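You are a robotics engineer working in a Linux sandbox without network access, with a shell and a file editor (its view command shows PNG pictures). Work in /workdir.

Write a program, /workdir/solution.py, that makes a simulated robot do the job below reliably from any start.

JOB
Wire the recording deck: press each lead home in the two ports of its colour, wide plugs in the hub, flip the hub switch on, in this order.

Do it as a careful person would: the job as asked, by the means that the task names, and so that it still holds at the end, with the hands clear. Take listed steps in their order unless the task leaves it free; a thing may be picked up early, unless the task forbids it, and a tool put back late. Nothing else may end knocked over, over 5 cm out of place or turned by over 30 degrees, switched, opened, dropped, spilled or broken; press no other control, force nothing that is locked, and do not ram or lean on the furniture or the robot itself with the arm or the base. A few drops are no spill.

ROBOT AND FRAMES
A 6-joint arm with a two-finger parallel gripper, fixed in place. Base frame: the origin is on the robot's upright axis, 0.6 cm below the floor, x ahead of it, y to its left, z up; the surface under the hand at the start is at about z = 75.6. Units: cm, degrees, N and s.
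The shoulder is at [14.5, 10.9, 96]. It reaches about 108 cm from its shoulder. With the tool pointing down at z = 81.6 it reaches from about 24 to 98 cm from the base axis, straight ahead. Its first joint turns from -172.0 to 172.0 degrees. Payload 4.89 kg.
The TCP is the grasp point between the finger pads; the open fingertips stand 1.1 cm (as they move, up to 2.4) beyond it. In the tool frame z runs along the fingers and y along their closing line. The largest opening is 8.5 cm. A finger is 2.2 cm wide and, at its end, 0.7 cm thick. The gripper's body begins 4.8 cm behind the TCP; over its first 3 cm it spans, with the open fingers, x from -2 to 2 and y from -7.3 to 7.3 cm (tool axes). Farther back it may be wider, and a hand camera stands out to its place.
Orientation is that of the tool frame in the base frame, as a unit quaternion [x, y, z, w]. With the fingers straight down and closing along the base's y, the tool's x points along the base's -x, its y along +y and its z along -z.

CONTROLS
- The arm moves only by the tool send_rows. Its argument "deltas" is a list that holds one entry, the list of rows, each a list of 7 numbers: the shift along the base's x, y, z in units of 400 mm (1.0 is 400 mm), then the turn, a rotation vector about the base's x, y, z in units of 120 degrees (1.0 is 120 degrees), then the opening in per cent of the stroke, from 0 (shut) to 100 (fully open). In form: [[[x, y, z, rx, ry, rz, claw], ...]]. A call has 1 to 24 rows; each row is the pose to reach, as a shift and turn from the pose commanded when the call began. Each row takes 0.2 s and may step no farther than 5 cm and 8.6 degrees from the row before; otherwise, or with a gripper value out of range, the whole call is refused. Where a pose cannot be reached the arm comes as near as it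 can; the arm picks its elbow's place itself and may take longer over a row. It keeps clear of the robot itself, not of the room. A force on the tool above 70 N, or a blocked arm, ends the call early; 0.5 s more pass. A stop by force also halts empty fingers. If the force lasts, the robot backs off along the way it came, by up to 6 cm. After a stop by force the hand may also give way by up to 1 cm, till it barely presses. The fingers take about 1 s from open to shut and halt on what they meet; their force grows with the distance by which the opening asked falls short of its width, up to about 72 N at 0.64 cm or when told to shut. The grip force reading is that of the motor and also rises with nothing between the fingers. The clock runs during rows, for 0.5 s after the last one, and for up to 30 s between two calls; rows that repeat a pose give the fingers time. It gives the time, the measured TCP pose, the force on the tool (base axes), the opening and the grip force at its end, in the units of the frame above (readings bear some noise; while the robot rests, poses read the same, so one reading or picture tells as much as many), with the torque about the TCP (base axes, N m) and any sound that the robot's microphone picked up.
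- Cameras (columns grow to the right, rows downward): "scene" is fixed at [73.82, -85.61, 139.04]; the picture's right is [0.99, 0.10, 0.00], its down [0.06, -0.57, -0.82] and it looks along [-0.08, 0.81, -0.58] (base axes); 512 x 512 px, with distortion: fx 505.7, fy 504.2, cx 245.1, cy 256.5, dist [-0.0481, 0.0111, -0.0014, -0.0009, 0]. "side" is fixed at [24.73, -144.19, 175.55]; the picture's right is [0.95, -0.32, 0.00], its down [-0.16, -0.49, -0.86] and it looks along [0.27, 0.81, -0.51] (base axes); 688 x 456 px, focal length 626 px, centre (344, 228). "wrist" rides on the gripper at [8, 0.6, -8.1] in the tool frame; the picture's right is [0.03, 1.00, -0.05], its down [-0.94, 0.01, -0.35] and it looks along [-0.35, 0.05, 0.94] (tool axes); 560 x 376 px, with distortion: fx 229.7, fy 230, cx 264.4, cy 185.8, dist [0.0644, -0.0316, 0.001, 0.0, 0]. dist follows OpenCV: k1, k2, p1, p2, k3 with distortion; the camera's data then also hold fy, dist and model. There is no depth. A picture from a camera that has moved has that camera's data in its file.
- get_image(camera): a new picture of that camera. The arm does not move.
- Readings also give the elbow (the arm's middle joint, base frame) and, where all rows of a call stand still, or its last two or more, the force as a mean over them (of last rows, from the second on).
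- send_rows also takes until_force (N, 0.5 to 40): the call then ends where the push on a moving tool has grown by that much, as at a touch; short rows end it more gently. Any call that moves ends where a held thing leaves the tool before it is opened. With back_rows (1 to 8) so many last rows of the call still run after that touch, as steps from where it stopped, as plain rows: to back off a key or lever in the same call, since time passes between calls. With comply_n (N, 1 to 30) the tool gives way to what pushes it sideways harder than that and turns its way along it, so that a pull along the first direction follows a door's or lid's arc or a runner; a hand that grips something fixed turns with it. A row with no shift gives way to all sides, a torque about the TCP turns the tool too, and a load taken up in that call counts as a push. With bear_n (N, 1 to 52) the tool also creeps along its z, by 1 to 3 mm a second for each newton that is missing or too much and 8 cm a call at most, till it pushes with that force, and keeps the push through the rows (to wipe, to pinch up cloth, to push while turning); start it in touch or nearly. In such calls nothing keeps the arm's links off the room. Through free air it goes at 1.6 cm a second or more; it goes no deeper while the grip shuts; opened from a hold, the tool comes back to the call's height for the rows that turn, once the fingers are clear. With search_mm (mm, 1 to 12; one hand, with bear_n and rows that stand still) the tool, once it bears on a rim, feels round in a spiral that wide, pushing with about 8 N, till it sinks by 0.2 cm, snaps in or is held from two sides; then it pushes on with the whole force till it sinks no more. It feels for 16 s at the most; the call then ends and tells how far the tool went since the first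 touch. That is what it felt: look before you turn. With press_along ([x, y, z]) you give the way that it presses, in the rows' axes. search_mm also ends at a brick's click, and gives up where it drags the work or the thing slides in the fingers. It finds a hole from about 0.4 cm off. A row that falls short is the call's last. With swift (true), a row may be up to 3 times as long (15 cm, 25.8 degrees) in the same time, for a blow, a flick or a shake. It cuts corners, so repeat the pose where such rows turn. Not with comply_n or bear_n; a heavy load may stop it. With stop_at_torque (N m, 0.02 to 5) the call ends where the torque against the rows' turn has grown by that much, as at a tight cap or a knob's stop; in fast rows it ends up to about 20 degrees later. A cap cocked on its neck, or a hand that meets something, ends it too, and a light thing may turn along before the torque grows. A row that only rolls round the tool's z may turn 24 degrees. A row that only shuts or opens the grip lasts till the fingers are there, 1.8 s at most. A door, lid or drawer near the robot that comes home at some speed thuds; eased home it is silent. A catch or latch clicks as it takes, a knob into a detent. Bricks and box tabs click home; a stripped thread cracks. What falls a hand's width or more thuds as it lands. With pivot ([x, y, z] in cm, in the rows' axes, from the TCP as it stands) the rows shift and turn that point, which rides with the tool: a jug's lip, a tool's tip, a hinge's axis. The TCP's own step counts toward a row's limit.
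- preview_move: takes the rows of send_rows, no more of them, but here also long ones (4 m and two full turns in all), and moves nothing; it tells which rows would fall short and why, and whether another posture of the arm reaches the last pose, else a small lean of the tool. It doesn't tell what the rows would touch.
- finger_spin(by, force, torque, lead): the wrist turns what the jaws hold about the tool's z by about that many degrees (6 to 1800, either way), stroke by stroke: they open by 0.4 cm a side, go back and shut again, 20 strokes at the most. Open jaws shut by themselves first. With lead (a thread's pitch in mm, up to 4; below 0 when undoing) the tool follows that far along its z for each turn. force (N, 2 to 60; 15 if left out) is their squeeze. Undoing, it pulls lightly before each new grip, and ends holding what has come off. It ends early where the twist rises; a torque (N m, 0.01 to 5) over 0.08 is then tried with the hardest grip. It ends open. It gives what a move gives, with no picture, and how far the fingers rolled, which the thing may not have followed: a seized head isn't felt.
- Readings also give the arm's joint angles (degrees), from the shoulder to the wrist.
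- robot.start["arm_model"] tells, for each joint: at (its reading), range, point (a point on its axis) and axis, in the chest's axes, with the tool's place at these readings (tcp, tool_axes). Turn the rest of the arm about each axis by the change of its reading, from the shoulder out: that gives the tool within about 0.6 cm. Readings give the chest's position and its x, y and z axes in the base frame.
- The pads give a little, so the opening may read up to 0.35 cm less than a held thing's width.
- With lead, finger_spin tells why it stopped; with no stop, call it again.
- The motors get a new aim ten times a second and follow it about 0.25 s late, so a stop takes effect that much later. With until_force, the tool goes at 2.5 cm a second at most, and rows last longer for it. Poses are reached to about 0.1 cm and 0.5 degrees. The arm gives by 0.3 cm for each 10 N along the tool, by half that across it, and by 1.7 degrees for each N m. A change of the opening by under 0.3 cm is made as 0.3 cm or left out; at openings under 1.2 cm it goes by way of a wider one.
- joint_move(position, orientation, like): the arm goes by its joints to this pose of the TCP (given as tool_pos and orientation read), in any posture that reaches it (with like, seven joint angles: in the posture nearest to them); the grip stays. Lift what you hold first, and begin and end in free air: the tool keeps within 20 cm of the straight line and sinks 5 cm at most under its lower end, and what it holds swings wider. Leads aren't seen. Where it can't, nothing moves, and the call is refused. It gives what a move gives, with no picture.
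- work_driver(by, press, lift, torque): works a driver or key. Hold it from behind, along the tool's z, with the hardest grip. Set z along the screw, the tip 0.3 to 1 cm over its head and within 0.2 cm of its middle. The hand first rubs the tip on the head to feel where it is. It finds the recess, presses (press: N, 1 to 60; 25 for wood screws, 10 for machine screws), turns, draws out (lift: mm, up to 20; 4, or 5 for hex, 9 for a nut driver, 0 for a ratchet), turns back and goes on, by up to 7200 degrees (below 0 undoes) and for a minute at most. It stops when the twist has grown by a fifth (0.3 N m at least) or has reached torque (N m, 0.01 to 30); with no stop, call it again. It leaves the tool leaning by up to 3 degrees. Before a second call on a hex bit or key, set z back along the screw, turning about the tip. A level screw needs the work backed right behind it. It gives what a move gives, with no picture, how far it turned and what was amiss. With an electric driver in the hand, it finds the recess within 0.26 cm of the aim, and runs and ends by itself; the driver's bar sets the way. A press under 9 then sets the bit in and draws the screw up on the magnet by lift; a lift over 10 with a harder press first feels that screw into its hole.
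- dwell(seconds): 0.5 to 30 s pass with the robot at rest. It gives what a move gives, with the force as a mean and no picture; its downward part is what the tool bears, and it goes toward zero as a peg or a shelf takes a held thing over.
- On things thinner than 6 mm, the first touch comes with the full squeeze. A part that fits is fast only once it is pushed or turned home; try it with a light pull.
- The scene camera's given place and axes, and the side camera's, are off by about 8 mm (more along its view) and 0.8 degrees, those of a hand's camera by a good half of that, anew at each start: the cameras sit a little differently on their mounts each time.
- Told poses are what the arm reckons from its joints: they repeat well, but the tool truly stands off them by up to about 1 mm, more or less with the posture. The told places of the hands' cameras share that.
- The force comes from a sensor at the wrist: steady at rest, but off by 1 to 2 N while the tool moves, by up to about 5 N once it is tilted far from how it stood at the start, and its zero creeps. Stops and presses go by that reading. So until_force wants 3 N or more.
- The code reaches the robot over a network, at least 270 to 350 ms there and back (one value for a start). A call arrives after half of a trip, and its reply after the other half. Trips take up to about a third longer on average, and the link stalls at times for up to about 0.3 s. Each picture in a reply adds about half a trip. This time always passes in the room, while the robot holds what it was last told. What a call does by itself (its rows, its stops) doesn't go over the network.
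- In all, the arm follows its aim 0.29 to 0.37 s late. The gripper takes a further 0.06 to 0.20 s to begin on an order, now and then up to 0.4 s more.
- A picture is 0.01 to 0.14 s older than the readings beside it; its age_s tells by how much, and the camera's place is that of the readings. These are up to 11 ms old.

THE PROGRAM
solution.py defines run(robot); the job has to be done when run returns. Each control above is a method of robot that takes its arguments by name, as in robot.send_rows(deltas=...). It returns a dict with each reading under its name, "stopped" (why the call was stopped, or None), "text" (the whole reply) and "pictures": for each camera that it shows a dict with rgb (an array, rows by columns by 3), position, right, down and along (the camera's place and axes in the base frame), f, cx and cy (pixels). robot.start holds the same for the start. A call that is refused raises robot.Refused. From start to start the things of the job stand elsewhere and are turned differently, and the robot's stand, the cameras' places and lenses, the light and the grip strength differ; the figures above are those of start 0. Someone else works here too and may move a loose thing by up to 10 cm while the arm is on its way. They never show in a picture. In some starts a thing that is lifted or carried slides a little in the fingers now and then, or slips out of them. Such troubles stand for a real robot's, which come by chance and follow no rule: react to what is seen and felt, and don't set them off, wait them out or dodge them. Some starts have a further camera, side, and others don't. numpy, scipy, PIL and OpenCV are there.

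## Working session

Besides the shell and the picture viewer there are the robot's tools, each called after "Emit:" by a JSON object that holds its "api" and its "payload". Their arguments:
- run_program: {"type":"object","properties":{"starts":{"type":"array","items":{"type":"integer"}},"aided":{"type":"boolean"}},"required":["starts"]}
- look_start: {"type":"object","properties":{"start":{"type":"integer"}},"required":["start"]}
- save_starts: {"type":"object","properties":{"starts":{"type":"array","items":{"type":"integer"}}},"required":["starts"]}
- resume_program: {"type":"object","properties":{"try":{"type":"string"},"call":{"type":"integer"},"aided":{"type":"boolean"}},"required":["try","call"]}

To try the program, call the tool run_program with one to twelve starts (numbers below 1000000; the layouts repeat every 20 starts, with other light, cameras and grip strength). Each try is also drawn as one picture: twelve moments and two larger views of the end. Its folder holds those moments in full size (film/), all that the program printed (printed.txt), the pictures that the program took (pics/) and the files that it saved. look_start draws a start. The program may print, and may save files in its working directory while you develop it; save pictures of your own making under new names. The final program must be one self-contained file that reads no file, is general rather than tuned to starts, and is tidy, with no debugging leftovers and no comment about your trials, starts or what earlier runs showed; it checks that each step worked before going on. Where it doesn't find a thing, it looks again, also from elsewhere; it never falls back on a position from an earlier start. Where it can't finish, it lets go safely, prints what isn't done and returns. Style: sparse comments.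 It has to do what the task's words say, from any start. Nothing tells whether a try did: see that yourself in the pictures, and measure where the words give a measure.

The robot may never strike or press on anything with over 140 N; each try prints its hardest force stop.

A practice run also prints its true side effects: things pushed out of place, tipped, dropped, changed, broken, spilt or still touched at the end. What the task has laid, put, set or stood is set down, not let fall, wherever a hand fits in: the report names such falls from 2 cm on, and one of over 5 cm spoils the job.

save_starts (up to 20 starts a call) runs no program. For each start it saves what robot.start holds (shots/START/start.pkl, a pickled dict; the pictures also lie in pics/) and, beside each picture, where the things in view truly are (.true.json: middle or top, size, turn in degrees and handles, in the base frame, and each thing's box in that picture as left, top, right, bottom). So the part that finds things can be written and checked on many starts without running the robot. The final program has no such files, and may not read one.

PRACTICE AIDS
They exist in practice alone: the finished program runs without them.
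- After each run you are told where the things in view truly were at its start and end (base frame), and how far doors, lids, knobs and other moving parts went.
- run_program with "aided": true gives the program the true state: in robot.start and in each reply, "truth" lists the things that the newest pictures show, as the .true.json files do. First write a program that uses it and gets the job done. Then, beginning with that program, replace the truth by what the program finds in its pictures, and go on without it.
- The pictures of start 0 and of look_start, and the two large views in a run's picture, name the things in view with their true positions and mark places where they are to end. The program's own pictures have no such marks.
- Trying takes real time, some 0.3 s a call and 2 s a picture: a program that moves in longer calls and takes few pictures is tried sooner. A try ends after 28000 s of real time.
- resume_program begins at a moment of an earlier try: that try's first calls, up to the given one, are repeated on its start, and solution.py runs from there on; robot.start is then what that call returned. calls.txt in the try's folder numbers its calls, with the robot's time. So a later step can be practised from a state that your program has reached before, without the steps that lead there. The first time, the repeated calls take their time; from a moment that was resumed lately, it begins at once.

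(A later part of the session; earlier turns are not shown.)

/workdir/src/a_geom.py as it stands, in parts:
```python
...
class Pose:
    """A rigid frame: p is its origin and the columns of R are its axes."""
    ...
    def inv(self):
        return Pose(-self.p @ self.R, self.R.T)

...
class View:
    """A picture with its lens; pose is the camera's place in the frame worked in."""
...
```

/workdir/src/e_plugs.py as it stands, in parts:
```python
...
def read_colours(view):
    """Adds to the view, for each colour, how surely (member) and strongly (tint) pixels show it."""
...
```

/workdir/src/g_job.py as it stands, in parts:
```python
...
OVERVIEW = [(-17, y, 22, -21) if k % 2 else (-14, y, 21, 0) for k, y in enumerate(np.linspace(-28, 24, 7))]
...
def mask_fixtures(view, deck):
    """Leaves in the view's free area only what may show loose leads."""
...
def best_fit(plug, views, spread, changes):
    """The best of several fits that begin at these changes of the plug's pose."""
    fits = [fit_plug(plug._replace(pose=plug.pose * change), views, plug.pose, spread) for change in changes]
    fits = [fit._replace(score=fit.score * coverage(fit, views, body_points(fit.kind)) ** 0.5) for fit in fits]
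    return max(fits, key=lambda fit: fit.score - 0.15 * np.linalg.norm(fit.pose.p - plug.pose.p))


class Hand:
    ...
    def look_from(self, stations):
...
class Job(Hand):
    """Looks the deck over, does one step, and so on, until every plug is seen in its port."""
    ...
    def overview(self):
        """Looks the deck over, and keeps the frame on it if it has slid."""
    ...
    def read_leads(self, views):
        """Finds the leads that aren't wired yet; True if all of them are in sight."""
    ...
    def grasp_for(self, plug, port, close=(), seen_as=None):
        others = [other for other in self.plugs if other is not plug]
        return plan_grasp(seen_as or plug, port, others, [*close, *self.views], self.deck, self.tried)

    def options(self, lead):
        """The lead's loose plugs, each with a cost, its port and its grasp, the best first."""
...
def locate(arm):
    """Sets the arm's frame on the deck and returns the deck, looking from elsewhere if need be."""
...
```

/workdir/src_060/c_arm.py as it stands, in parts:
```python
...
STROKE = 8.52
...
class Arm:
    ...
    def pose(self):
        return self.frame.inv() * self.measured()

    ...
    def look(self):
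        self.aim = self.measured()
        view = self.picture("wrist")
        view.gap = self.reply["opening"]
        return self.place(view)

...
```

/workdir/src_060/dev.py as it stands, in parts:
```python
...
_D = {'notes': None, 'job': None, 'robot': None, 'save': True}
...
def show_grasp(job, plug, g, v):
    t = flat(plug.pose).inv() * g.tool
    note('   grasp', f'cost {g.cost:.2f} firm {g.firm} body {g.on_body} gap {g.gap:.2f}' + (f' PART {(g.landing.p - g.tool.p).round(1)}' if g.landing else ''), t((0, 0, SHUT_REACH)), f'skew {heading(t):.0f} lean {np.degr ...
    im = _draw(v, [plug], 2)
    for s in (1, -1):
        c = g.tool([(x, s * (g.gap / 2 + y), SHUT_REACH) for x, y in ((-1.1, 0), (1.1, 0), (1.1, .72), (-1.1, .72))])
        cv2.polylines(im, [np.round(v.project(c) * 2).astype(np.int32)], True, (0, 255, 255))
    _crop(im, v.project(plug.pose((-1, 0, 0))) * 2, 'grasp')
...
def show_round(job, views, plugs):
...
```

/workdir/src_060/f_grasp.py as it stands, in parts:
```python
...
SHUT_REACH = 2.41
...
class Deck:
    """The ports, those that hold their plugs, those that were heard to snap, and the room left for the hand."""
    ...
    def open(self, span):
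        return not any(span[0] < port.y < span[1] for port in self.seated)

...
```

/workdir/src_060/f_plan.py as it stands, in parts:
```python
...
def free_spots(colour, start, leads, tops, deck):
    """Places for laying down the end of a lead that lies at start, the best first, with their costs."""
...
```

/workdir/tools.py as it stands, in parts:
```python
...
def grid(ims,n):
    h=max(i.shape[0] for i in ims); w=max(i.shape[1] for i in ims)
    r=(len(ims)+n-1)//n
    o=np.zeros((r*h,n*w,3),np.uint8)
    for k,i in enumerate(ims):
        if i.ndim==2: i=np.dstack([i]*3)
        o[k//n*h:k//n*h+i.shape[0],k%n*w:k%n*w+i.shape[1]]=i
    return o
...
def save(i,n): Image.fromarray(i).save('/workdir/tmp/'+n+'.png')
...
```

```bash
cd /workdir && grep -n "evaded\|on_edge\|twisted" src/g_job.py && ./build.sh final && python lint.py && grep -n "#" solution.py && grep -n "note(\|DEV\|show_\|register\|keep_state" solution.py; ls runs | tail -5
```

```text
54:        self.arm, self.deck, self.evaded = arm, deck, Counter()
206:        The hardest thrust is left out if the deck stands firm, the gentlest after it has evaded them all."""
207:        arm, latched, thrusts, tip = self.arm, self.arm.latched, THRUSTS[self.evaded[port] % 2:], port.kind.tip
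230:                self.evaded[port] += thrust == THRUSTS[-1]
463:            on_edge = plug.kind.name != "round" and (0.8 < opening < width - 0.2 or opening > width + 0.15)
464:            twisted = on_edge and grasp.on_body and self.deck.begun(plug.colour)
465:            self.twists[plug.colour] += twisted
466:            if twisted and self.twists[plug.colour] > 1:
470:            return twisted or not grasp.firm
1870 solution.py
undefined set() set()
unused ['__mul__', 'run', '__call__']
long []
474:# A plug's frame lies in the middle of its body, x toward its metal tip.
477:# A lead's lane is the range of y that it takes up in front of the ports.
818:# A firm grasp is good for pressing the plug home; any other only serves to lay it elsewhere.
819:# With a landing, the fingers come down there shut and push raised cords aside on their way in.
1225:# Stations for looking: the camera's place and the tool's lean.
1229:# For laying a loop down: the share of the way back, and the height of the fingertips.
1231:# The rows of a thrust, from where the port begins to resist. The arm lags, so it gets only a part of the way.
1234:# Pushed off its middle, the deck turns by about this many degrees for each cm that it gives way.
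1236:# The wrist yields to a thrust and dips the plug's tip by about this many degrees.
060_start69
060_start70
060_start71
061_start66
062_start66
```

```bash
cd /workdir && rm -rf src_063 && cp -r src src_063 && cp solution.py tmp/final_063.py && nproc && free -g | head -2 && df -h /workdir | tail -1 && python -c "
import importlib.util as u
s=u.spec_from_file_location('s','solution.py'); m=u.module_from_spec(s); s.loader.exec_module(m); print('ok', m.run)"
```

```text
2
               total        used        free      shared  buff/cache   available
Mem:               3           0           3           0           0           3
/dev/vda        252G   11G   71G  14% /
ok <function run at 0x7f2bf096fe20>
```

Emit:
{"api": "run_program", "payload": {"starts": [72,73,74,75,76,77]}}

```text
start 72: the program ran to its end; ended at 2025 s after 986 calls; force stops 0; side effects: none; picture: runs/063_start72/film.png
truly, at the start (base frame, cm): red lead middle [44.2, 43.0, 75.8]; wide red plug middle [45.4, 54.0, 76.0], turned -23.0 degrees; narrow red plug middle [50.3, 52.5, 76.0], turned -24.0 degrees; yellow lead middle [25.5, 62.3, 75.9]; wide yellow plug middle [31.7, 72.6, 76.0], turned -15.0 degrees; narrow yellow plug middle [29.4, 70.4, 76.0], turned -27.0 degrees; green lead middle [61.7, 30.0, 75.9]; wide green plug middle [68.1, 40.4, 76.1], turned -18.0 degrees; narrow green plug middle [66.1, 37.4, 76.0], turned -18.0 degrees; white lead middle [40.3, 50.0, 75.9]; wide white plug middle [43.4, 61.9, 76.0], turned -1.0 degrees; narrow white plug middle [42.1, 58.5, 76.0], turned -7.0 degrees; orange lead middle [46.3, 33.1, 75.8]; round orange plug middle [50.9, 42.9, 76.1], turned -52.0 degrees; round orange plug middle [57.0, 38.5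, 76.1], turned -59.0 degrees; blue lead middle [28.2, 57.1, 75.9]
truly, at the end (base frame, cm): red lead middle [35.4, 62.0, 77.2]; wide red plug middle [50.7, 59.6, 77.9], turned 138.0 degrees; narrow red plug middle [31.5, 76.8, 77.9], turned 141.0 degrees; yellow lead middle [35.4, 62.0, 77.6]; wide yellow plug middle [48.1, 61.9, 77.9], turned -44.0 degrees; narrow yellow plug middle [36.3, 72.4, 77.9], turned 141.0 degrees; green lead middle [35.3, 59.3, 76.6]; wide green plug middle [45.6, 64.2, 77.9], turned 137.0 degrees; narrow green plug middle [41.1, 68.2, 77.9], turned 137.0 degrees; white lead middle [53.4, 42.7, 76.5]; wide white plug middle [58.2, 52.8, 77.9], turned -42.0 degrees; narrow white plug middle [62.6, 48.7, 77.9], turned -42.0 degrees; orange lead middle [54.1, 43.3, 76.7]; round orange plug middle [55.9, 55.3, 77.9], turned -42.0 degrees; round orange plug middle [67.3, 44.9, 77.9], turned -42.0 degrees; blue lead middle [56.7, 42.3, 77.0]

start 73: the program crashed; ended at 2812 s after 1255 calls; force stops 0; side effects: rd green b is still touched; picture: runs/063_start73/film.png
truly, at the start (base frame, cm): red lead middle [65.6, 4.6, 76.6]; wide red plug middle [77.1, 7.3, 76.8], turned -92.0 degrees; narrow red plug middle [75.6, 0.8, 76.8], turned -83.0 degrees; yellow lead middle [61.8, 33.1, 76.6]; wide yellow plug middle [72.3, 35.5, 76.8], turned -92.0 degrees; narrow yellow plug middle [72.7, 33.4, 76.8], turned -83.0 degrees; green lead middle [62.4, -9.1, 76.7]; wide green plug middle [74.7, -6.7, 76.8], turned -108.0 degrees; narrow green plug middle [70.0, -18.4, 76.8], turned -130.0 degrees; white lead middle [64.6, 15.2, 76.6]; wide white plug middle [75.9, 18.4, 76.8], turned -83.0 degrees; narrow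 white plug middle [74.3, 15.8, 76.8], turned -65.0 degrees; orange lead middle [67.1, -8.3, 76.6]; round orange plug middle [75.8, -2.2, 76.9], turned -81.0 degrees; round orange plug middle [78.8, -6.4, 76.9], turned -50.0 degrees; blue lead middle [64.0, 26.7, 76.6]
truly, at the end (base frame, cm): red lead middle [63.6, 15.0, 77.1]; wide red plug middle [77.1, 17.3, 76.8], turned 105.0 degrees; narrow red plug middle [66.6, 23.8, 77.0], turned 100.0 degrees; yellow lead middle [62.1, 7.2, 77.0]; wide yellow plug middle [74.4, 7.1, 76.8], turned 124.0 degrees; narrow yellow plug middle [69.7, 12.6, 76.8], turned 96.0 degrees; green lead middle [66.7, 23.1, 78.1]; wide green plug middle [77.8, 23.8, 78.5], turned 98.0 degrees; narrow green plug middle [76.6, 23.1, 79.4], turned 94.0 degrees; white lead middle [62.1, -2.0, 76.6]; wide white plug middle [72.9, -2.8, 76.8], turned -115.0 degrees; narrow white plug middle [72.2, -6.5, 76.8], turned -95.0 degrees; orange lead middle [65.3, -12.5, 76.7]; round orange plug middle [76.0, -10.3, 76.9], turned -103.0 degrees; round orange plug middle [76.4, -17.1, 75.9], turned -83.0 degrees; blue lead middle [63.7, -13.4, 76.5]
Traceback (most recent call last):
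  File "solution.py", line 1857, in run
    switched = job.wire_all() and job.switch_on()
               ~~~~~~~~~~~~^^
  File "solution.py", line 1777, in wire_all
    if self.work():
       ~~~~~~~~~^^
  File "solution.py", line 1770, in work
    self.step()
    ~~~~~~~~~^^
  File "solution.py", line 1744, in step
    done = self.advance(lead, any(touch(lead, other) > 0.5 for other in leads if other is not lead))
  File "solution.py", line 1731, in advance
    if self.wire(plug, port, grasp):
       ~~~~~~~~~^^^^^^^^^^^^^^^^^^^
  File "solution.py", line 1664, in wire
    if home := self.approach(port, hold, search):
               ~~~~~~~~~~~~~^^^^^^^^^^^^^^^^^^^^
  File "solution.py", line 1392, in approach
    arm.move(above.shifted(x=-0.7, y=-by_wall(port)), step=0.5, rest=3)
                                     ^^^^^^^^^^^^^^
TypeError: The numpy boolean negative, the `-` operator, is not supported, use the `~` operator or the logical_not function instead.

start 74: the program ran to its end; ended at 2001 s after 954 calls; force stops 0; side effects: none; picture: runs/063_start74/film.png
truly, at the start (base frame, cm): red lead middle [68.8, 10.3, 75.9]; wide red plug middle [79.6, 4.7, 76.1], turned -134.0 degrees; narrow red plug middle [75.8, 5.7, 76.1], turned -88.0 degrees; yellow lead middle [63.1, 38.0, 75.9]; wide yellow plug middle [74.6, 38.1, 76.1], turned -104.0 degrees; narrow yellow plug middle [73.1, 35.6, 76.1], turned -85.0 degrees; green lead middle [66.6, -13.0, 75.9]; wide green plug middle [77.3, -10.0, 76.1], turned -85.0 degrees; narrow green plug middle [77.6, -14.2, 76.1], turned -85.0 degrees; white lead middle [67.0, 19.6, 75.9]; wide white plug middle [77.8, 21.1, 76.1], turned -59.0 degrees; narrow white plug middle [77.0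, 16.0, 76.1], turned -98.0 degrees; orange lead middle [62.8, -8.7, 76.0]; round orange plug middle [70.0, -0.6, 76.2], turned -65.0 degrees; round orange plug middle [74.9, -7.1, 76.2], turned -95.0 degrees; blue lead middle [64.7, 26.4, 76.0]
truly, at the end (base frame, cm): red lead middle [70.0, 24.5, 78.2]; wide red plug middle [79.4, 13.3, 78.0], turned 95.0 degrees; narrow red plug middle [76.6, 38.6, 78.0], turned -76.0 degrees; yellow lead middle [68.0, 23.2, 77.2]; wide yellow plug middle [79.1, 16.6, 78.0], turned 95.0 degrees; narrow yellow plug middle [77.3, 32.3, 78.0], turned 99.0 degrees; green lead middle [67.7, 21.7, 76.9]; wide green plug middle [78.7, 20.0, 78.0], turned 95.0 degrees; narrow green plug middle [78.0, 25.9, 78.0], turned 96.0 degrees; white lead middle [70.0, -0.1, 76.6]; wide white plug middle [80.5, 3.1, 78.0], turned -83.0 degrees; narrow white plug middle [80.9, -2.9, 78.0], turned -85.0 degrees; orange lead middle [70.7, -2.5, 76.8]; round orange plug middle [80.4, 6.5, 78.0], turned -84.0 degrees; round orange plug middle [82.0, -8.8, 78.0], turned -84.0 degrees; blue lead middle [72.5, -3.8, 76.9]

start 75: the program ran to its end; ended at 1578 s after 762 calls; force stops 0; side effects: none; picture: runs/063_start75/film.png
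truly, at the start (base frame, cm): red lead middle [61.1, -0.5, 76.6]; wide red plug middle [72.2, 0.9, 76.7], turned -89.0 degrees; narrow red plug middle [71.4, -2.6, 76.7], turned -109.0 degrees; yellow lead middle [57.8, 20.6, 76.5]; wide yellow plug middle [66.4, 27.0, 76.7], turned -77.0 degrees; narrow yellow plug middle [69.2, 22.1, 76.7], turned -58.0 degrees; green lead middle [58.1, -27.5, 76.6]; wide green plug middle [67.4, -23.0, 76.7], turned -44.0 degrees; narrow green plug middle [68.4, -25.9, 76.7], turned -83.0 degrees; white lead middle [60.5, 3.2, 76.5]; wide white plug middle [71.0, 6.3, 76.7], turned -80.0 degrees; narrow white plug middle [68.9, 9.5, 76.7], turned -62.0 degrees; orange lead middle [58.5, -15.0, 76.5]; round orange plug middle [68.7, -8.3, 76.8], turned -66.0 degrees; round orange plug middle [69.3, -14.3, 76.8], turned -69.0 degrees; blue lead middle [58.4, 13.2, 76.5]
truly, at the end (base frame, cm): red lead middle [65.4, 12.4, 79.0]; wide red plug middle [74.5, 0.8, 78.6], turned 95.0 degrees; narrow red plug middle [71.8, 26.4, 78.6], turned -83.0 degrees; yellow lead middle [63.1, 10.9, 77.7]; wide yellow plug middle [74.2, 4.2, 78.6], turned 95.0 degrees; narrow yellow plug middle [72.4, 20.0, 78.6], turned 96.0 degrees; green lead middle [63.1, 8.1, 77.4]; wide green plug middle [73.8, 7.6, 78.6], turned 96.0 degrees; narrow green plug middle [73.0, 13.6, 78.6], turned 94.0 degrees; white lead middle [65.6, -15.3, 77.5]; wide white plug middle [75.6, -9.4, 78.6], turned -84.0 degrees; narrow white plug middle [76.0, -15.3, 78.6], turned -84.0 degrees; orange lead middle [65.7, -14.1, 77.3]; round orange plug middle [75.5, -5.9, 78.6], turned -84.0 degrees; round orange plug middle [77.0, -21.2, 78.6], turned -84.0 degrees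; blue lead middle [67.5, -16.1, 77.9]

start 76: the program ran to its end; ended at 2293 s after 1122 calls; force stops 0; side effects: none; picture: runs/063_start76/film.png
truly, at the start (base frame, cm): red lead middle [39.1, 55.3, 75.9]; wide red plug middle [46.6, 61.6, 76.1], turned -95.0 degrees; narrow red plug middle [50.3, 57.2, 76.1], turned -88.0 degrees; yellow lead middle [24.7, 65.6, 75.9]; wide yellow plug middle [30.8, 75.4, 76.1], turned -24.0 degrees; narrow yellow plug middle [33.2, 71.3, 76.1], turned -37.0 degrees; green lead middle [62.9, 30.6, 75.7]; wide green plug middle [63.5, 42.0, 76.1], turned -23.0 degrees; narrow green plug middle [68.5, 39.7, 76.1], turned 8.0 degrees; white lead middle [34.8, 52.8, 75.9]; wide white plug middle [40.9, 62.0, 76.1], turned -42.0 degrees; narrow white plug middle [44.0, 59.1, 76.1], turned -42.0 degrees; orange lead middle [51.7, 38.6, 75.9]; round orange plug middle [57.4, 49.6, 76.2], turned -23.0 degrees; round orange plug middle [60.1, 44.1, 76.2], turned -29.0 degrees; blue lead middle [25.6, 59.9, 75.9]
truly, at the end (base frame, cm): red lead middle [33.6, 62.8, 77.5]; wide red plug middle [49.0, 60.5, 78.0], turned 137.0 degrees; narrow red plug middle [29.9, 77.6, 78.0], turned 141.0 degrees; yellow lead middle [34.4, 59.7, 77.1]; wide yellow plug middle [46.5, 62.8, 78.0], turned 136.0 degrees; narrow yellow plug middle [34.8, 73.0, 78.0], turned 149.0 degrees; green lead middle [34.9, 58.7, 76.9]; wide green plug middle [44.0, 65.0, 78.0], turned 138.0 degrees; narrow green plug middle [39.4, 69.0, 78.0], turned 136.0 degrees; white lead middle [51.5, 43.8, 76.6]; wide white plug middle [56.6, 53.6, 78.0], turned -42.0 degrees; narrow white plug middle [61.0, 49.5, 78.0], turned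 -41.0 degrees; orange lead middle [52.9, 43.1, 76.9]; round orange plug middle [54.3, 56.1, 78.0], turned -42.0 degrees; round orange plug middle [65.7, 45.7, 78.0], turned -42.0 degrees; blue lead middle [55.4, 43.8, 77.4]

start 77: the program ran to its end; ended at 1803 s after 897 calls; force stops 0; side effects: none; picture: runs/063_start77/film.png
truly, at the start (base frame, cm): red lead middle [67.0, 9.0, 76.4]; wide red plug middle [74.3, 16.1, 76.6], turned -69.0 degrees; narrow red plug middle [77.2, 14.0, 76.6], turned -48.0 degrees; yellow lead middle [59.9, 44.1, 76.4]; wide yellow plug middle [71.7, 43.4, 76.6], turned -109.0 degrees; narrow yellow plug middle [69.1, 41.5, 76.6], turned -80.0 degrees; green lead middle [69.5, -6.7, 76.6]; wide green plug middle [80.6, -2.0, 76.6], turned -77.0 degrees; narrow green plug middle [79.9, -9.6, 76.6], turned -82.0 degrees; white lead middle [64.2, 22.5, 76.4]; wide white plug middle [74.4, 27.3, 76.6], turned -84.0 degrees; narrow white plug middle [75.6, 19.4, 76.6], turned -89.0 degrees; orange lead middle [65.6, -3.1, 76.4]; round orange plug middle [73.9, 5.1, 76.7], turned -46.0 degrees; round orange plug middle [76.3, 0.1, 76.7], turned -57.0 degrees; blue lead middle [62.9, 31.7, 76.4]
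truly, at the end (base frame, cm): red lead middle [66.7, 30.0, 78.1]; wide red plug middle [78.0, 19.9, 78.6], turned 101.0 degrees; narrow red plug middle [72.2, 44.7, 78.6], turned 110.0 degrees; yellow lead middle [65.5, 28.3, 77.6]; wide yellow plug middle [77.2, 23.1, 78.5], turned 102.0 degrees; narrow yellow plug middle [73.6, 38.5, 78.5], turned 107.0 degrees; green lead middle [65.2, 27.6, 77.4]; wide green plug middle [76.5, 26.5, 78.5], turned 103.0 degrees; narrow green plug middle [75.1, 32.3, 78.5], turned 102.0 degrees; white lead middle [70.3, 4.5, 77.1]; wide white plug middle [80.2, 9.9, 78.5], turned -77.0 degrees; narrow white plug middle [81.3, 3.9, 78.5], turned -75.0 degrees; orange lead middle [71.1, 3.6, 77.6]; round orange plug middle [79.7, 13.2, 78.6], turned -77.0 degrees; round orange plug middle [83.1, -1.8, 78.6], turned -78.0 degrees; blue lead middle [73.0, 2.2, 77.6]
```

```bash
cd /workdir && for s in 72 73 74 75 76 77; do echo "== $s: $(cat runs/063_start$s/printed.txt | tail -2 | cut -c1-150)"; done; ls runs/063_start73 runs/063_start73/pics | head -20; ls runs/063_start73/pics | wc -l; head -5 runs/063_start73/calls.txt; tail -60 runs/063_start73/calls.txt | cut -c1-220
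```

```text
== 72: 
== 73:                                      ^^^^^^^^^^^^^^
TypeError: The numpy boolean negative, the `-` operator, is not supported, use the `~` operator or the logical_not function instead.
== 74: 
== 75: 
== 76: 
== 77: 
runs/063_start73:
calls.txt
film
film.png
pics
printed.txt
solution.py

runs/063_start73/pics:
000_scene.json
000_scene.png
000_side.json
000_side.png
000_wrist.json
000_wrist.png
002_scene.json
002_scene.png
003_wrist.json
003_wrist.png
006_wrist.json
700
1 1.5 s send_rows
2 1.8 s get_image
3 2.4 s get_image
4 7.3 s send_rows
5 7.7 s get_image
1196 2681.4 s send_rows
1197 2684.2 s send_rows
1198 2687.3 s send_rows
1199 2690.5 s send_rows
1200 2692.5 s send_rows
1201 2694.7 s send_rows
1202 2697.5 s send_rows
1203 2699.6 s send_rows
1204 2699.9 s get_image
1205 2702.1 s send_rows
1206 2702.5 s get_image
1207 2704.7 s send_rows
1208 2705.0 s get_image
1209 2707.3 s send_rows
1210 2707.6 s get_image
1211 2709.8 s send_rows
1212 2710.2 s get_image
1213 2712.4 s send_rows
1214 2712.8 s get_image
1215 2715.0 s send_rows
1216 2715.4 s get_image
1217 2723.8 s send_rows
1218 2724.2 s get_image
1219 2729.9 s send_rows
1220 2732.8 s send_rows
1221 2735.0 s send_rows
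1222 2736.6 s send_rows
1223 2738.8 s send_rows
1224 2742.9 s send_rows
1225 2747.5 s send_rows
1226 2750.1 s send_rows
1227 2752.4 s send_rows
1228 2754.6 s send_rows
1229 2757.0 s send_rows
1230 2759.8 s send_rows
1231 2765.0 s send_rows
1232 2765.4 s get_image
1233 2767.6 s send_rows
1234 2768.0 s get_image
1235 2770.2 s send_rows
1236 2770.5 s get_image
1237 2772.8 s send_rows
1238 2773.1 s get_image
1239 2775.3 s send_rows
1240 2775.7 s get_image
1241 2777.9 s send_rows
1242 2778.2 s get_image
1243 2780.5 s send_rows
1244 2780.8 s get_image
1245 2789.7 s send_rows
1246 2791.5 s send_rows
1247 2791.9 s get_image
1248 2794.1 s send_rows
1249 2796.9 s send_rows
1250 2799.1 s send_rows
1251 2801.3 s send_rows
1252 2804.0 s send_rows
1253 2807.4 s send_rows
1254 2807.8 s get_image
1255 2812.2 s send_rows
```

View /workdir/runs/063_start73/film.png

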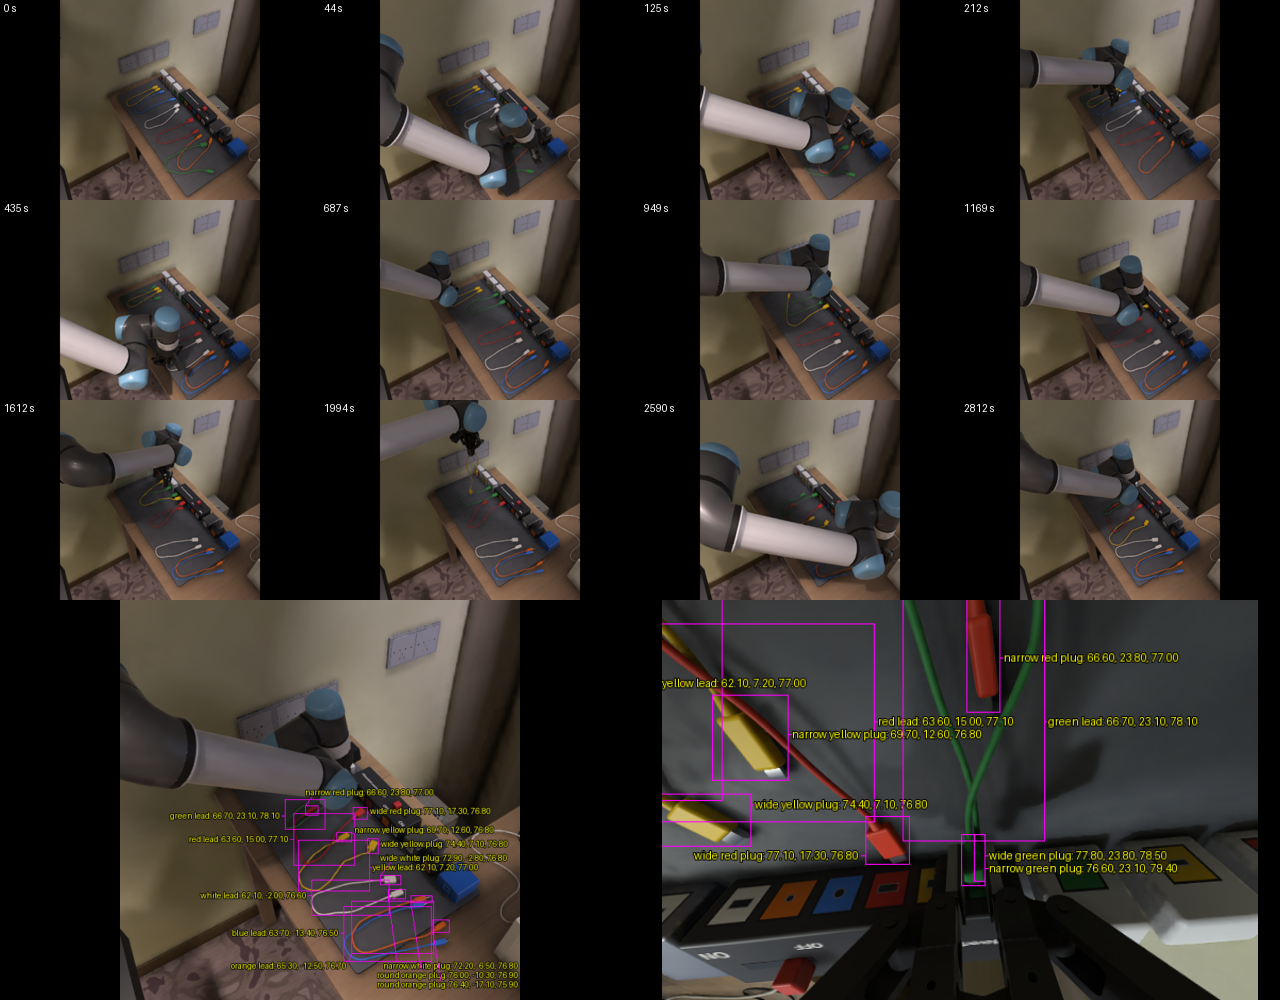

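```bash
cd /workdir && cat runs/063_start73/pics/006_wrist.json; echo; ls runs/063_start73/pics | grep png | sort -n | tr '\n' ' ' | sed 's/_wrist.png//g' | cut -c1-2500; echo; grep -c get_image runs/063_start73/calls.txt; cat v1.py
```

```text
{"position": [56.1, -7.55, 98.2], "right": [0.008, 0.9989, 0.0462], "down": [0.6913, -0.039, 0.7215], "along": [0.7225, 0.0262, -0.6908], "f": 214.9, "cx": 281.6, "cy": 195.3, "fy": 214.4, "dist": [0.0544, -0.0173, 0.0005, -0.0013, 0], "model": "radial", "age_s": 0.021}
000_scene.png 000_side.png 000 002_scene.png 003 006 008 011 014 016 019 021 024 026 029 031 034 036 041 044 046 049 051 054 056 071 074 076 078 081 083 086 089 112 114 116 118 121 123 125 128 151 153 155 157 159 161 164 166 188 190 192 195 197 199 201 203 225 227 229 231 233 235 237 240 261 263 265 267 269 271 273 276 284 296 298 300 302 304 306 308 311 319 332 334 336 338 340 342 344 346 365 367 369 371 373 375 377 380 388 414 416 418 420 422 424 426 438 440 442 444 446 448 450 454 461 473 475 478 480 482 484 486 489 496 508 510 512 514 516 518 520 532 534 536 538 540 542 544 546 566 568 570 572 574 576 578 581 589 615 617 619 621 623 625 627 638 640 643 645 647 649 651 653 673 675 677 679 681 683 685 687 705 707 709 711 713 715 717 720 727 740 742 744 746 748 750 752 755 768 770 772 774 776 778 780 783 796 798 800 802 804 806 808 810 825 827 829 831 833 835 837 839 854 856 858 861 863 865 867 869 884 886 888 890 892 894 896 898 905 907 909 911 913 915 917 919 933 935 937 939 941 943 945 947 967 969 971 973 975 977 979 981 995 997 999 1001 1004 1006 1008 1010 1024 1026 1028 1030 1032 1034 1036 1038 1044 1046 1048 1050 1052 1054 1056 1059 1073 1075 1077 1079 1081 1083 1085 1087 1101 1103 1105 1107 1109 1111 1113 1116 1130 1132 1134 1136 1138 1140 1142 1144 1158 1160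 1162 1164 1166 1168 1170 1173 1187 1189 1191 1193 1195 1197 1199 1201 1219 1221 1223 1225 1227 1229 1232 1234 1248 1250 1252 1254 1256 1258 1260 1262 1276 1278 1280 1282 1284 1286 1288 1290 1305 1307 1309 1311 1313 1315 1317 1320 1327 

347
from tools import *
import glob,sys
r=[np.array(Image.open(f))[:,100:700] for f in sorted(glob.glob(f'runs/{sys.argv[1]}/d*_round.jpg'))]
g=[np.array(Image.open(f)) for f in sorted(glob.glob(f'runs/{sys.argv[1]}/d*_grasp.jpg'))]
save(np.vstack([grid(r,2),grid(g,4)]),'a')
```

```bash
cd /workdir && cat src/[a-h]_*.py src/dev.py > tmp/devsol.py && cat > off.py <<'EOF'
import sys,glob,json,os,pickle,re
sys.path.insert(0,'/workdir/tmp')
import numpy as np
from PIL import Image
import devsol as S
from devsol import *
S.note=lambda *a: print(*a)
def load(run):
    fs=sorted(glob.glob(f'/workdir/runs/{run}/pics/*.png'),key=lambda f:int(os.path.basename(f).split('_')[0]))
    calls=[int(l.split()[0]) for l in open(f'/workdir/runs/{run}/calls.txt') if 'get_image' in l]
    first=[f for f in fs if '/000_' in f]; rest=[f for f in fs if '/000_' not in f]
    return first,list(zip(calls,rest))
def pic(f): return {**json.load(open(f[:-3]+'json')),'rgb':np.array(Image.open(f).convert('RGB'))}
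class FakeArm(Arm):
    def __init__(s,run):
        first,s.q=load(run); s.k=0
        s.frame=Pose(); s.mount_fix=Pose(); s.cast=0; s.latched=0; s.gap=STROKE; s.reply={'opening':STROKE,'time':0}
        s.home=s.aim=Pose()
        s.told_mount=None
    def measured(s): return s.aim
    def move(s,*g,**k):
        if g: s.aim=s.frame*g[-1]
    def picture(s,cam):
        s.call,f=s.q[s.k]; s.k+=1; v=View(pic(f))
        if s.told_mount is None and s.k==3: s.told_mount=s.aim.inv()*v.told
        return v
def setup(run):
    arm=FakeArm(run); c=f'/workdir/tmp/{run}.cal'
    if os.path.exists(c):
        arm.frame,arm.mount_fix,arm.told_mount,arm.cast,arm.k,ports=pickle.load(open(c,'rb')); deck=Deck(arm.frame,ports)
    else:
        deck=locate(arm); pickle.dump((arm.frame,arm.mount_fix,arm.told_mount,arm.cast,arm.k,deck.ports),open(c,'wb'))
    job=Job(arm,deck); job.look_from=lambda st:[arm.look() for _ in st]
    S._D['job']=job; S.ncalls=lambda:arm.call
    return arm,deck,job
def is_round(arm,k):
    if k+7>len(arm.q): return False
    P=np.array([arm.frame.inv()(json.load(open(f[:-3]+'json'))['position']) for _,f in arm.q[k:k+7]])
    return abs(abs(np.diff(P[:,1]))-52/6).max()<0.6 and abs(abs(P[0,1]-P[6,1])-52)<1
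if __name__=='__main__':
    run=sys.argv[1]; arm,deck,job=setup(run); print('cast',arm.cast,[(p.colour,round(p.y,1)) for p in deck.ports])
    os.makedirs(f'tmp/{run}',exist_ok=True); os.chdir(f'tmp/{run}')
    frames={}
    while arm.k<len(arm.q):
        if not is_round(arm,arm.k):
            print('    pic',arm.q[arm.k][0],arm.frame.inv()(json.load(open(arm.q[arm.k][1][:-3]+'json'))['position'])); arm.k+=1; continue
        k=arm.k
        if len(frames)<2 or arm.q[k][0]-last>36 or len(frames)%6==0:
            S.note=lambda *a:0; views=job.overview(); S.note=lambda *a: print(*a)
        else: views=[read_colours(v) for v in job.look_from(OVERVIEW)]
        last=arm.q[k][0]
        frames[arm.call]=(k,arm.frame)
        job.read_leads(views); show_round(job,views,job.plugs)
        print(arm.call,' '.join(f'{p.colour[0].upper()}{p.kind.name[0]}({p.pose.p[0]:.0f},{p.pose.p[1]:.0f},{p.pose.yaw:.0f},{p.score:.2f})' for p in job.plugs if p.colour in('green','yellow','red')),flush=True)
    pickle.dump(frames,open('frames.pkl','wb'))
EOF
time python off.py 063_start73 2>&1 | cut -c1-200
```

```text
  adjust [ 0.02  0.03 -0.13] [2 4 6 6 6 6 6 6 6 6 4 4] 0 0.019 0.03
  adjust [-0.07 -0.18 -0.56] [ 5  5 12 16 12 10  8 14 16  8 10  6] 0 0.021 0.03
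  adjust [-0.07 -0.18 -0.56] [ 5  5 12 16 12 10 10 16 16  8 10  6] 0 0.022 0.04
  adjust [-0.07 -0.18 -0.56] [ 5  5 12 16 12 10 10 16 16  8 10  6] 0 0.022 0.04
cast 2 [('blue', np.float64(-27.2)), ('orange', np.float64(-20.5)), ('white', np.float64(-14.5)), ('white', np.float64(-8.5)), ('orange', np.float64(-5.1)), ('blue', np.float64(-1.7)), ('red', np.floa
45 Rw(-3,-3,-6,0.86) Rn(-5,-10,3,0.86) Yw(-6,25,-6,0.82) Yn(-6,23,2,0.82) Gw(-7,-17,-23,0.81) Gn(-12,-29,-45,0.87)
68 Rw(-4,-3,-4,0.87) Rn(-5,-10,-4,0.88) Yw(-6,25,-5,0.82) Yn(-6,23,5,0.87) Gw(-7,-17,-20,0.80) Gn(-12,-28,-50,0.85)
    pic 70 [-26.4  -15.35  18.48]
99 Rw(-4,-3,-5,0.87) Rn(-5,-10,-4,0.87) Yw(-6,25,-5,0.80) Yn(-6,23,5,0.86) Gw(-9,20,-1,0.85) Gn(-7,27,11,0.84)
    pic 101 [-22.67  16.    18.45]
132 Rw(-4,-3,-4,0.87) Rn(-5,-10,-3,0.87) Yw(-6,25,-5,0.82) Yn(-6,23,5,0.84) Gw(-9,19,-16,0.90) Gn(-7,27,8,0.85)
    pic 134 [-21.2  -21.45  18.38]
165 Rw(-3,-3,-5,0.86) Rn(-5,-10,-3,0.87) Yw(-6,25,-5,0.84) Yn(-6,23,5,0.87) Gw(-9,19,-16,0.90) Gn(-7,27,8,0.85)
    pic 167 [-23.21   5.06  18.5 ]
198 Rw(-4,-3,-4,0.86) Rn(-5,-10,-4,0.87) Yw(-6,25,-5,0.82) Yn(-6,23,5,0.85) Gw(-9,19,-16,0.89) Gn(-7,27,9,0.83)
    pic 200 [-25.17  24.06  18.49]
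231 Rw(-4,-3,-4,0.86) Rn(-5,-10,-4,0.88) Yw(-6,25,-5,0.83) Yn(-6,23,5,0.85) Gw(-8,6,7,0.89) Gn(-7,13,9,0.88)
    pic 234 [-16.95  12.18  14.94]
    pic 241 [-18.13  14.7   13.51]
264 Rw(-3,-3,-5,0.86) Rn(-5,-10,-4,0.88) Yw(-6,25,-5,0.82) Yn(-5,23,5,0.84) Gw(-7,6,-22,0.89)
    pic 267 [-16.79   5.16  14.99]
    pic 274 [-17.74   9.03  13.37]
298 Rw(-3,-3,-5,0.86) Rn(-5,-10,-4,0.88) Yw(-6,25,-6,0.82) Yn(-5,23,5,0.87)
    pic 300 [-23.91  22.97  18.43]
329 Rw(-3,-3,-5,0.85) Rn(-5,-10,-4,0.89) Yw(-6,13,3,0.86) Yn(-6,20,-0,0.89)
    pic 332 [-16.36  19.98  14.91]
    pic 339 [-17.36  21.57  13.43]
376 Rw(-5,-4,-6,0.87) Rn(-6,-10,-8,0.88) Yw(-8,11,-1,0.82) Yn(-14,22,23,0.89)
399 Rw(-8,-5,0,0.87) Rn(-8,-11,-2,0.86) Yw(-13,10,9,0.84) Yn(-19,21,37,0.89)
    pic 402 [-22.95   8.76  14.98]
    pic 409 [-22.18   2.89  13.43]
433 Rw(-5,-4,-6,0.86) Rn(-6,-10,-9,0.86) Yn(-13,23,53,0.90)
    pic 436 [-18.89  15.07  15.  ]
    pic 443 [-18.03  21.2   13.48]
466 Rw(-4,-4,-8,0.86) Rn(-5,-10,-10,0.87)
489 Rw(-5,-4,-6,0.87) Rn(-6,-10,-8,0.87)
    pic 491 [-24.28  -4.    18.42]
522 Rw(-8,-7,2,0.87) Rn(-8,2,-5,0.86)
    pic 525 [-17.63   2.55  14.94]
    pic 532 [-18.6   25.06  13.53]
569 Rw(-14,0,29,0.88) Rn(-14,-3,-3,0.90)
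592 Rw(-17,-1,32,0.86) Rn(-17,-5,-4,0.90)
    pic 594 [-33.74  -8.29  18.5 ]
625 Rw(-6,-0,-12,0.86) Rn(-9,-1,31,0.72)
    pic 627 [-25.59  -0.69  18.52]
656 Rw(-4,-3,-0,0.87) Rn(-6,4,-2,0.81)
    pic 659 [-13.99  -2.78  14.97]
    pic 666 [-18.02   1.9   13.42]
690 Rn(-4,5,-17,0.72)
    pic 693 [-14.95   6.4   14.92]
718 Rn(-3,7,-19,0.72)
    pic 720 [-10.53  23.31  18.41]
745 Rn(-3,7,-19,0.72)
    pic 747 [-19.83   5.88  18.42]
773 Rn(-8,14,83,0.42)
    pic 775 [-21.2    5.22  18.42]
802 
    pic 804 [-10.83  14.86  18.45]
831 Rn(-7,14,16,0.63) Yw(-5,12,6,0.88)
    pic 833 [-10.8   23.28  18.41]
851 Rn(-7,14,16,0.61) Yw(-5,12,5,0.87)
    pic 853 [-18.9   23.24  18.4 ]
879 Rn(-7,14,16,0.62) Yw(-5,12,3,0.89)
    pic 881 [-19.23  23.27  18.44]
912 Rn(-7,14,16,0.78) Yw(-6,-2,31,0.87) Yn(-11,4,0,0.84)
    pic 914 [-21.53   4.85  18.48]
940 Rn(-9,14,-2,0.58) Yw(-6,-2,31,0.88) Yn(-10,4,0,0.83)
    pic 942 [-20.72   3.43  18.4 ]
968 Rn(-13,13,0,0.64) Yw(-6,-5,31,0.88) Yn(-10,1,1,0.83)
    pic 970 [-10.73   2.44  18.43]
988 Rn(-14,13,-0,0.61) Yw(-6,-5,30,0.88) Yn(-10,1,1,0.80)
    pic 990 [-10.72   3.97  18.41]
1016 Rw(-3,5,11,0.77) Rn(-13,13,-0,0.61) Yw(-6,-5,31,0.87) Yn(-10,1,2,0.87)
    pic 1018 [-10.73  18.98  18.49]
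1044 Rw(-3,5,11,0.78) Rn(-13,13,6,0.60) Yw(-6,-5,31,0.88) Yn(-10,1,2,0.87)
    pic 1046 [-18.97  18.7   18.5 ]
1072 Rw(-3,5,11,0.78) Rn(-13,13,5,0.61) Yw(-6,-5,31,0.88) Yn(-10,1,2,0.87)
    pic 1074 [-10.86  18.9   18.41]
1100 Rw(-3,5,11,0.78) Rn(-13,13,8,0.61) Yw(-6,-5,31,0.86) Yn(-10,1,2,0.87)
    pic 1102 [-19.24  17.47  18.39]
1128 Rw(-3,2,11,0.77) Rn(-13,10,8,0.60) Yw(-6,-8,31,0.89) Yn(-10,-2,2,0.88)
    pic 1130 [-10.69  15.44  18.46]
1160 Rw(-3,2,11,0.76) Rn(-13,10,2,0.56) Yw(-6,-8,31,0.87) Yn(-10,-2,2,0.88) Gn(-6,14,12,0.88)
    pic 1162 [-21.59   8.54  18.44]
1188 Rw(-3,2,11,0.77) Rn(-13,10,2,0.57) Yw(-6,-8,31,0.87) Yn(-10,-2,2,0.85) Gn(-7,17,23,0.88)
    pic 1190 [-12.63  15.16  18.44]
1216 Rw(-3,2,11,0.78) Rn(-13,9,-1,0.60) Yw(-6,-8,31,0.88) Yn(-10,-2,2,0.87) Gn(-8,13,25,0.87)
    pic 1218 [-20.2    1.94  18.46]
1244 Rw(-3,2,12,0.77) Rn(-12,9,7,0.61) Yw(-6,-8,31,0.87) Yn(-10,-2,3,0.85) Gn(-7,13,29,0.89)
    pic 1247 [-16.24   8.56  14.95]
    pic 1254 [-18.42   8.01  12.88]
real	1m54.767s
user	1m56.801s
sys	0m1.826s
```

```bash
cd /workdir && python - <<'EOF'
from tools import *
import glob
fs=sorted(glob.glob('tmp/063_start73/d*_round.jpg'))
pick=[f for f in fs if int(f.split('/d')[-1][:4]) in (656,690,718,745,773,802,831,912,1016,1128,1160,1244)]
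save(grid([np.array(Image.open(f))[:,250:800] for f in pick],3),'a')
EOF
```

```text
(no output)
```

View /workdir/tmp/a.png

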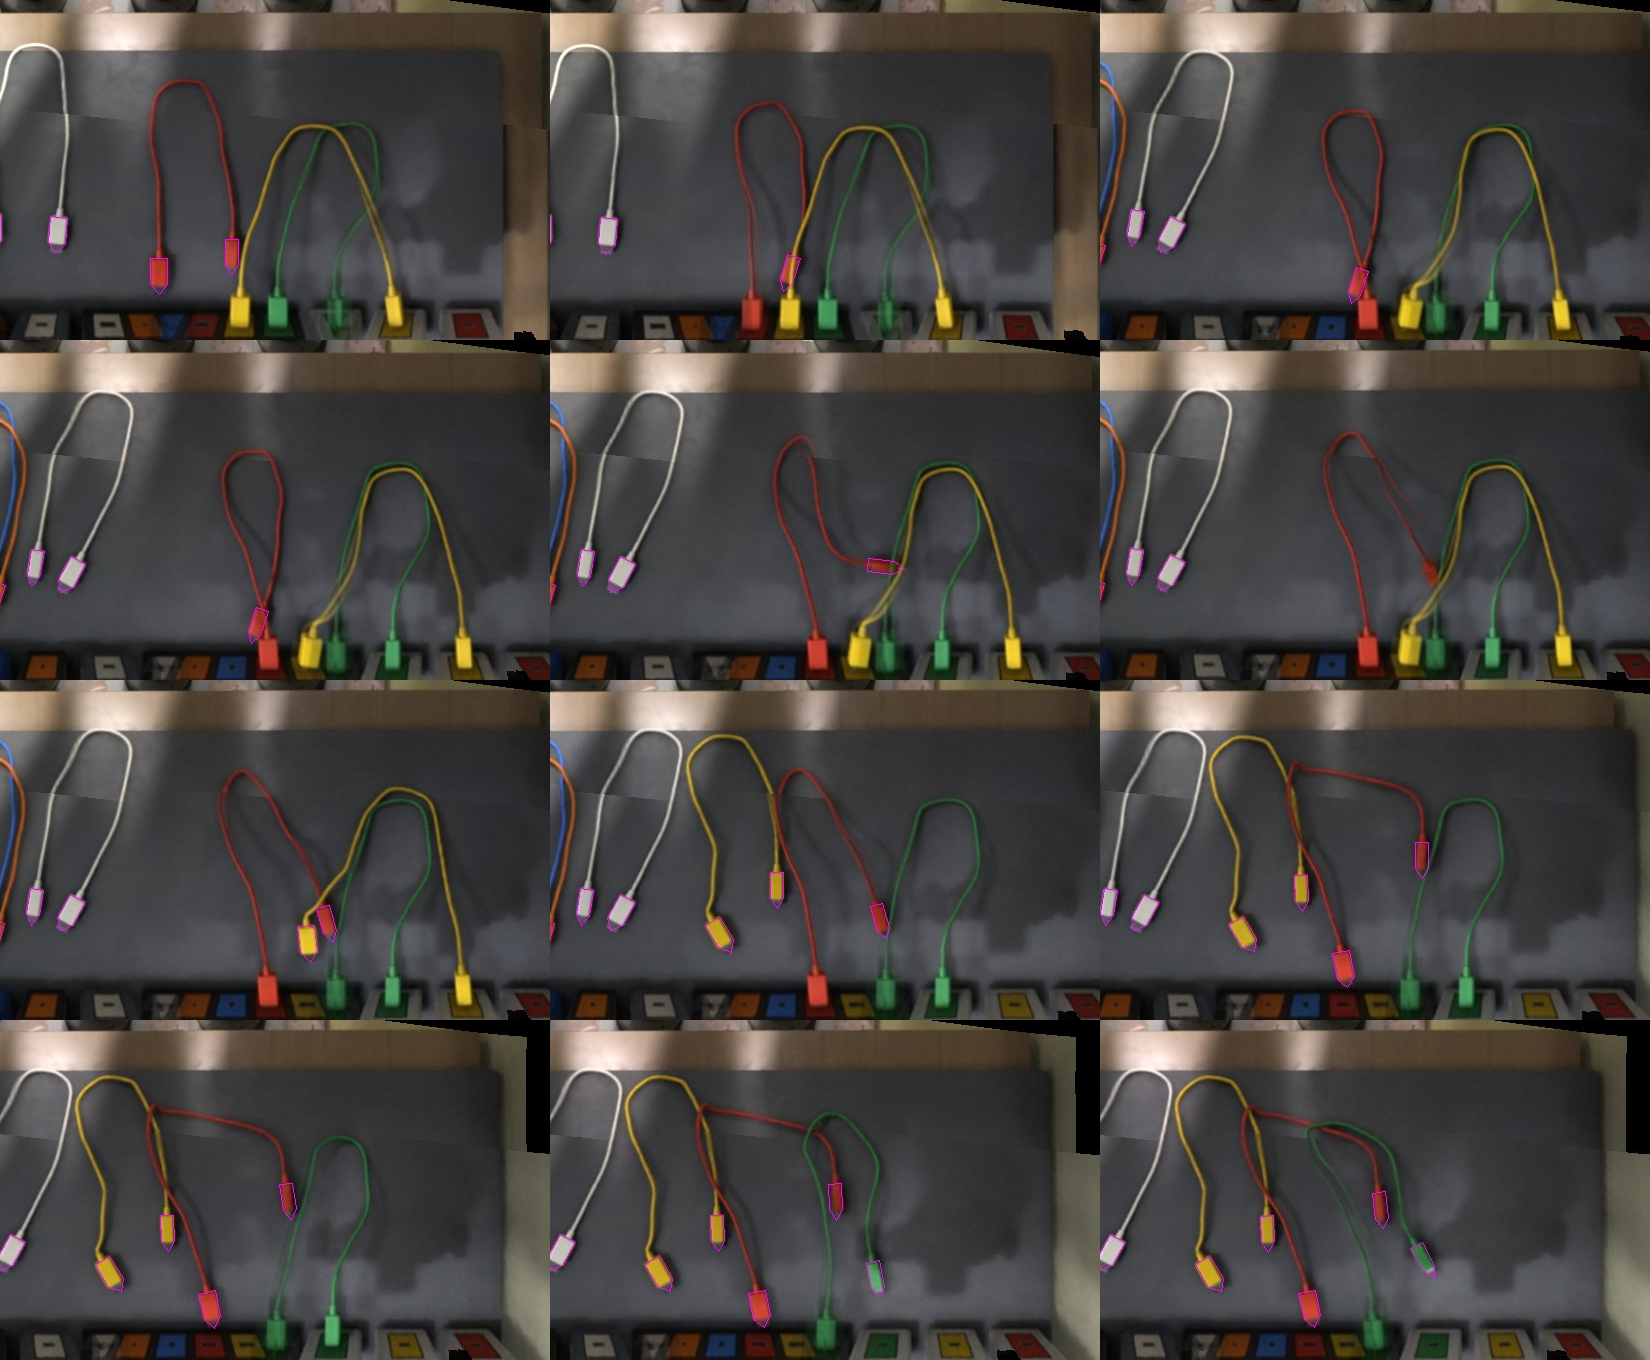

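```bash
cd /workdir && cat > o2.py <<'EOF'
from off import *
run='063_start73'; arm,deck,job=setup(run); os.chdir(f'tmp/{run}')
fr=pickle.load(open('frames.pkl','rb'))
def at(call,frame=None):
    arm.k=fr[call][0]
    if frame: deck.frame=arm.frame=frame
    return job.overview()
at(656,fr[656][1]); views=at(690); F=arm.frame
deck.seated={p for p in deck.ports if p.colour in('green','yellow') or (p.colour=='red' and p.y<5)}
job.read_leads(views)
lead=[l for l in job.leads if l.colour=='red'][0]
_,plug,port,grasp=job.options(lead)[0]
arm.reply['opening']=4.5
close=mask_fixtures(read_colours(arm.look()),deck); arm.reply['opening']=STROKE
again=best_fit(plug,[close],(0.4,0.4,0.03,1,1,12),[Pose()])
g=job.grasp_for(plug,port,[close],again); show_grasp(job,again,g,close); print(g.tool((0,0,SHUT_REACH)), free_spots('red',plug.pose.p,job.leads,job.tops,deck)[0][0])
for c in (718,745,773,802):
    at(c); d=F.inv()*arm.frame; print(c,d.p,d.yaw)
EOF
python o2.py; ls tmp/063_start73/*grasp*; sed -n 690,706p runs/063_start73/calls.txt | tr '\n' ';'; grep -h "  shift" runs/060_start6[4-9]/notes.txt | awk '{print $NF}' | sort -n | uniq -c | tr '\n' ';'
```

```text
  shift [0. 0. 0.] [0. 0. 0.] 39 34
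  shift [0. 0. 0.] [0. 0. 0.] 34 13
   narrow [-4.17  4.97  0.45] -17 score 0.73 grasp 5.3 cost 5.9
690 1552.0 s get_image;691 1559.4 s send_rows;692 1561.2 s send_rows;693 1561.6 s get_image;694 1563.8 s send_rows;695 1566.7 s send_rows;696 1568.9 s send_rows;697 1571.7 s send_rows;698 1575.1 s send_rows;699 1576.8 s send_rows;700 1578.5 s send_rows;701 1580.5 s send_rows;702 1582.2 s send_rows;703 1583.7 s send_rows;704 1585.2 s send_rows;705 1587.6 s send_rows;706 1588.0 s get_image;      2 6;      1 7;      1 9;      1 10;      2 11;      3 12;      2 13;      5 14;      4 17;      3 18;      5 19;      4 20;      2 21;      4 22;     10 23;      4 24;      4 25;      5 26;      6 27;      5 28;      2 29;     11 30;      2 31;      2 32;      2 33;      5 34;      1 35;     17 36;     35 37;      5 38;      3 39;      3 40;      4 41;      9 42;      2 43;      5 44;      4 46;Traceback (most recent call last):
  File "/workdir/o2.py", line 16, in <module>
    g=job.grasp_for(plug,port,[close],again); show_grasp(job,again,g,close); print(g.tool((0,0,SHUT_REACH)), free_spots('red',plug.pose.p,job.leads,job.tops,deck)[0][0])
                                              ~~~~~~~~~~^^^^^^^^^^^^^^^^^^^
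  File "/workdir/tmp/devsol.py", line 1971, in show_grasp
    note('   grasp', f'cost {g.cost:.2f} firm {g.firm} body {g.on_body} gap {g.gap:.2f}' + (f' PART {(g.landing.p - g.tool.p).round(1)}' if g.landing else ''), t((0, 0, SHUT_REACH)), f'skew {heading(t):.0f} lean {np.degrees(np.arcsin(-g.tool.R[2, 0])):.0f} z {plug.pose.p[2]:.2f}', _true(plug))
                                                                                                                                                                                                                                                                                          ~~~~~^^^^^^
  File "/workdir/tmp/devsol.py", line 1958, in _true
    T = [(F.inv() * Pose(t['centre'], rot('z', t['yaw'] + 90)) * Pose((2.1 - t['size'][2] / 2, 0, 0)), t['tilt']) for t in _D['robot'].truth if t['name'] == f'{plug.kind.name} {plug.colour} plug']
                                                                                                                           ^^^^^^^^^^^^^^^^^
AttributeError: 'NoneType' object has no attribute 'truth'
ls: cannot access 'tmp/063_start73/*grasp*': No such file or directory
```

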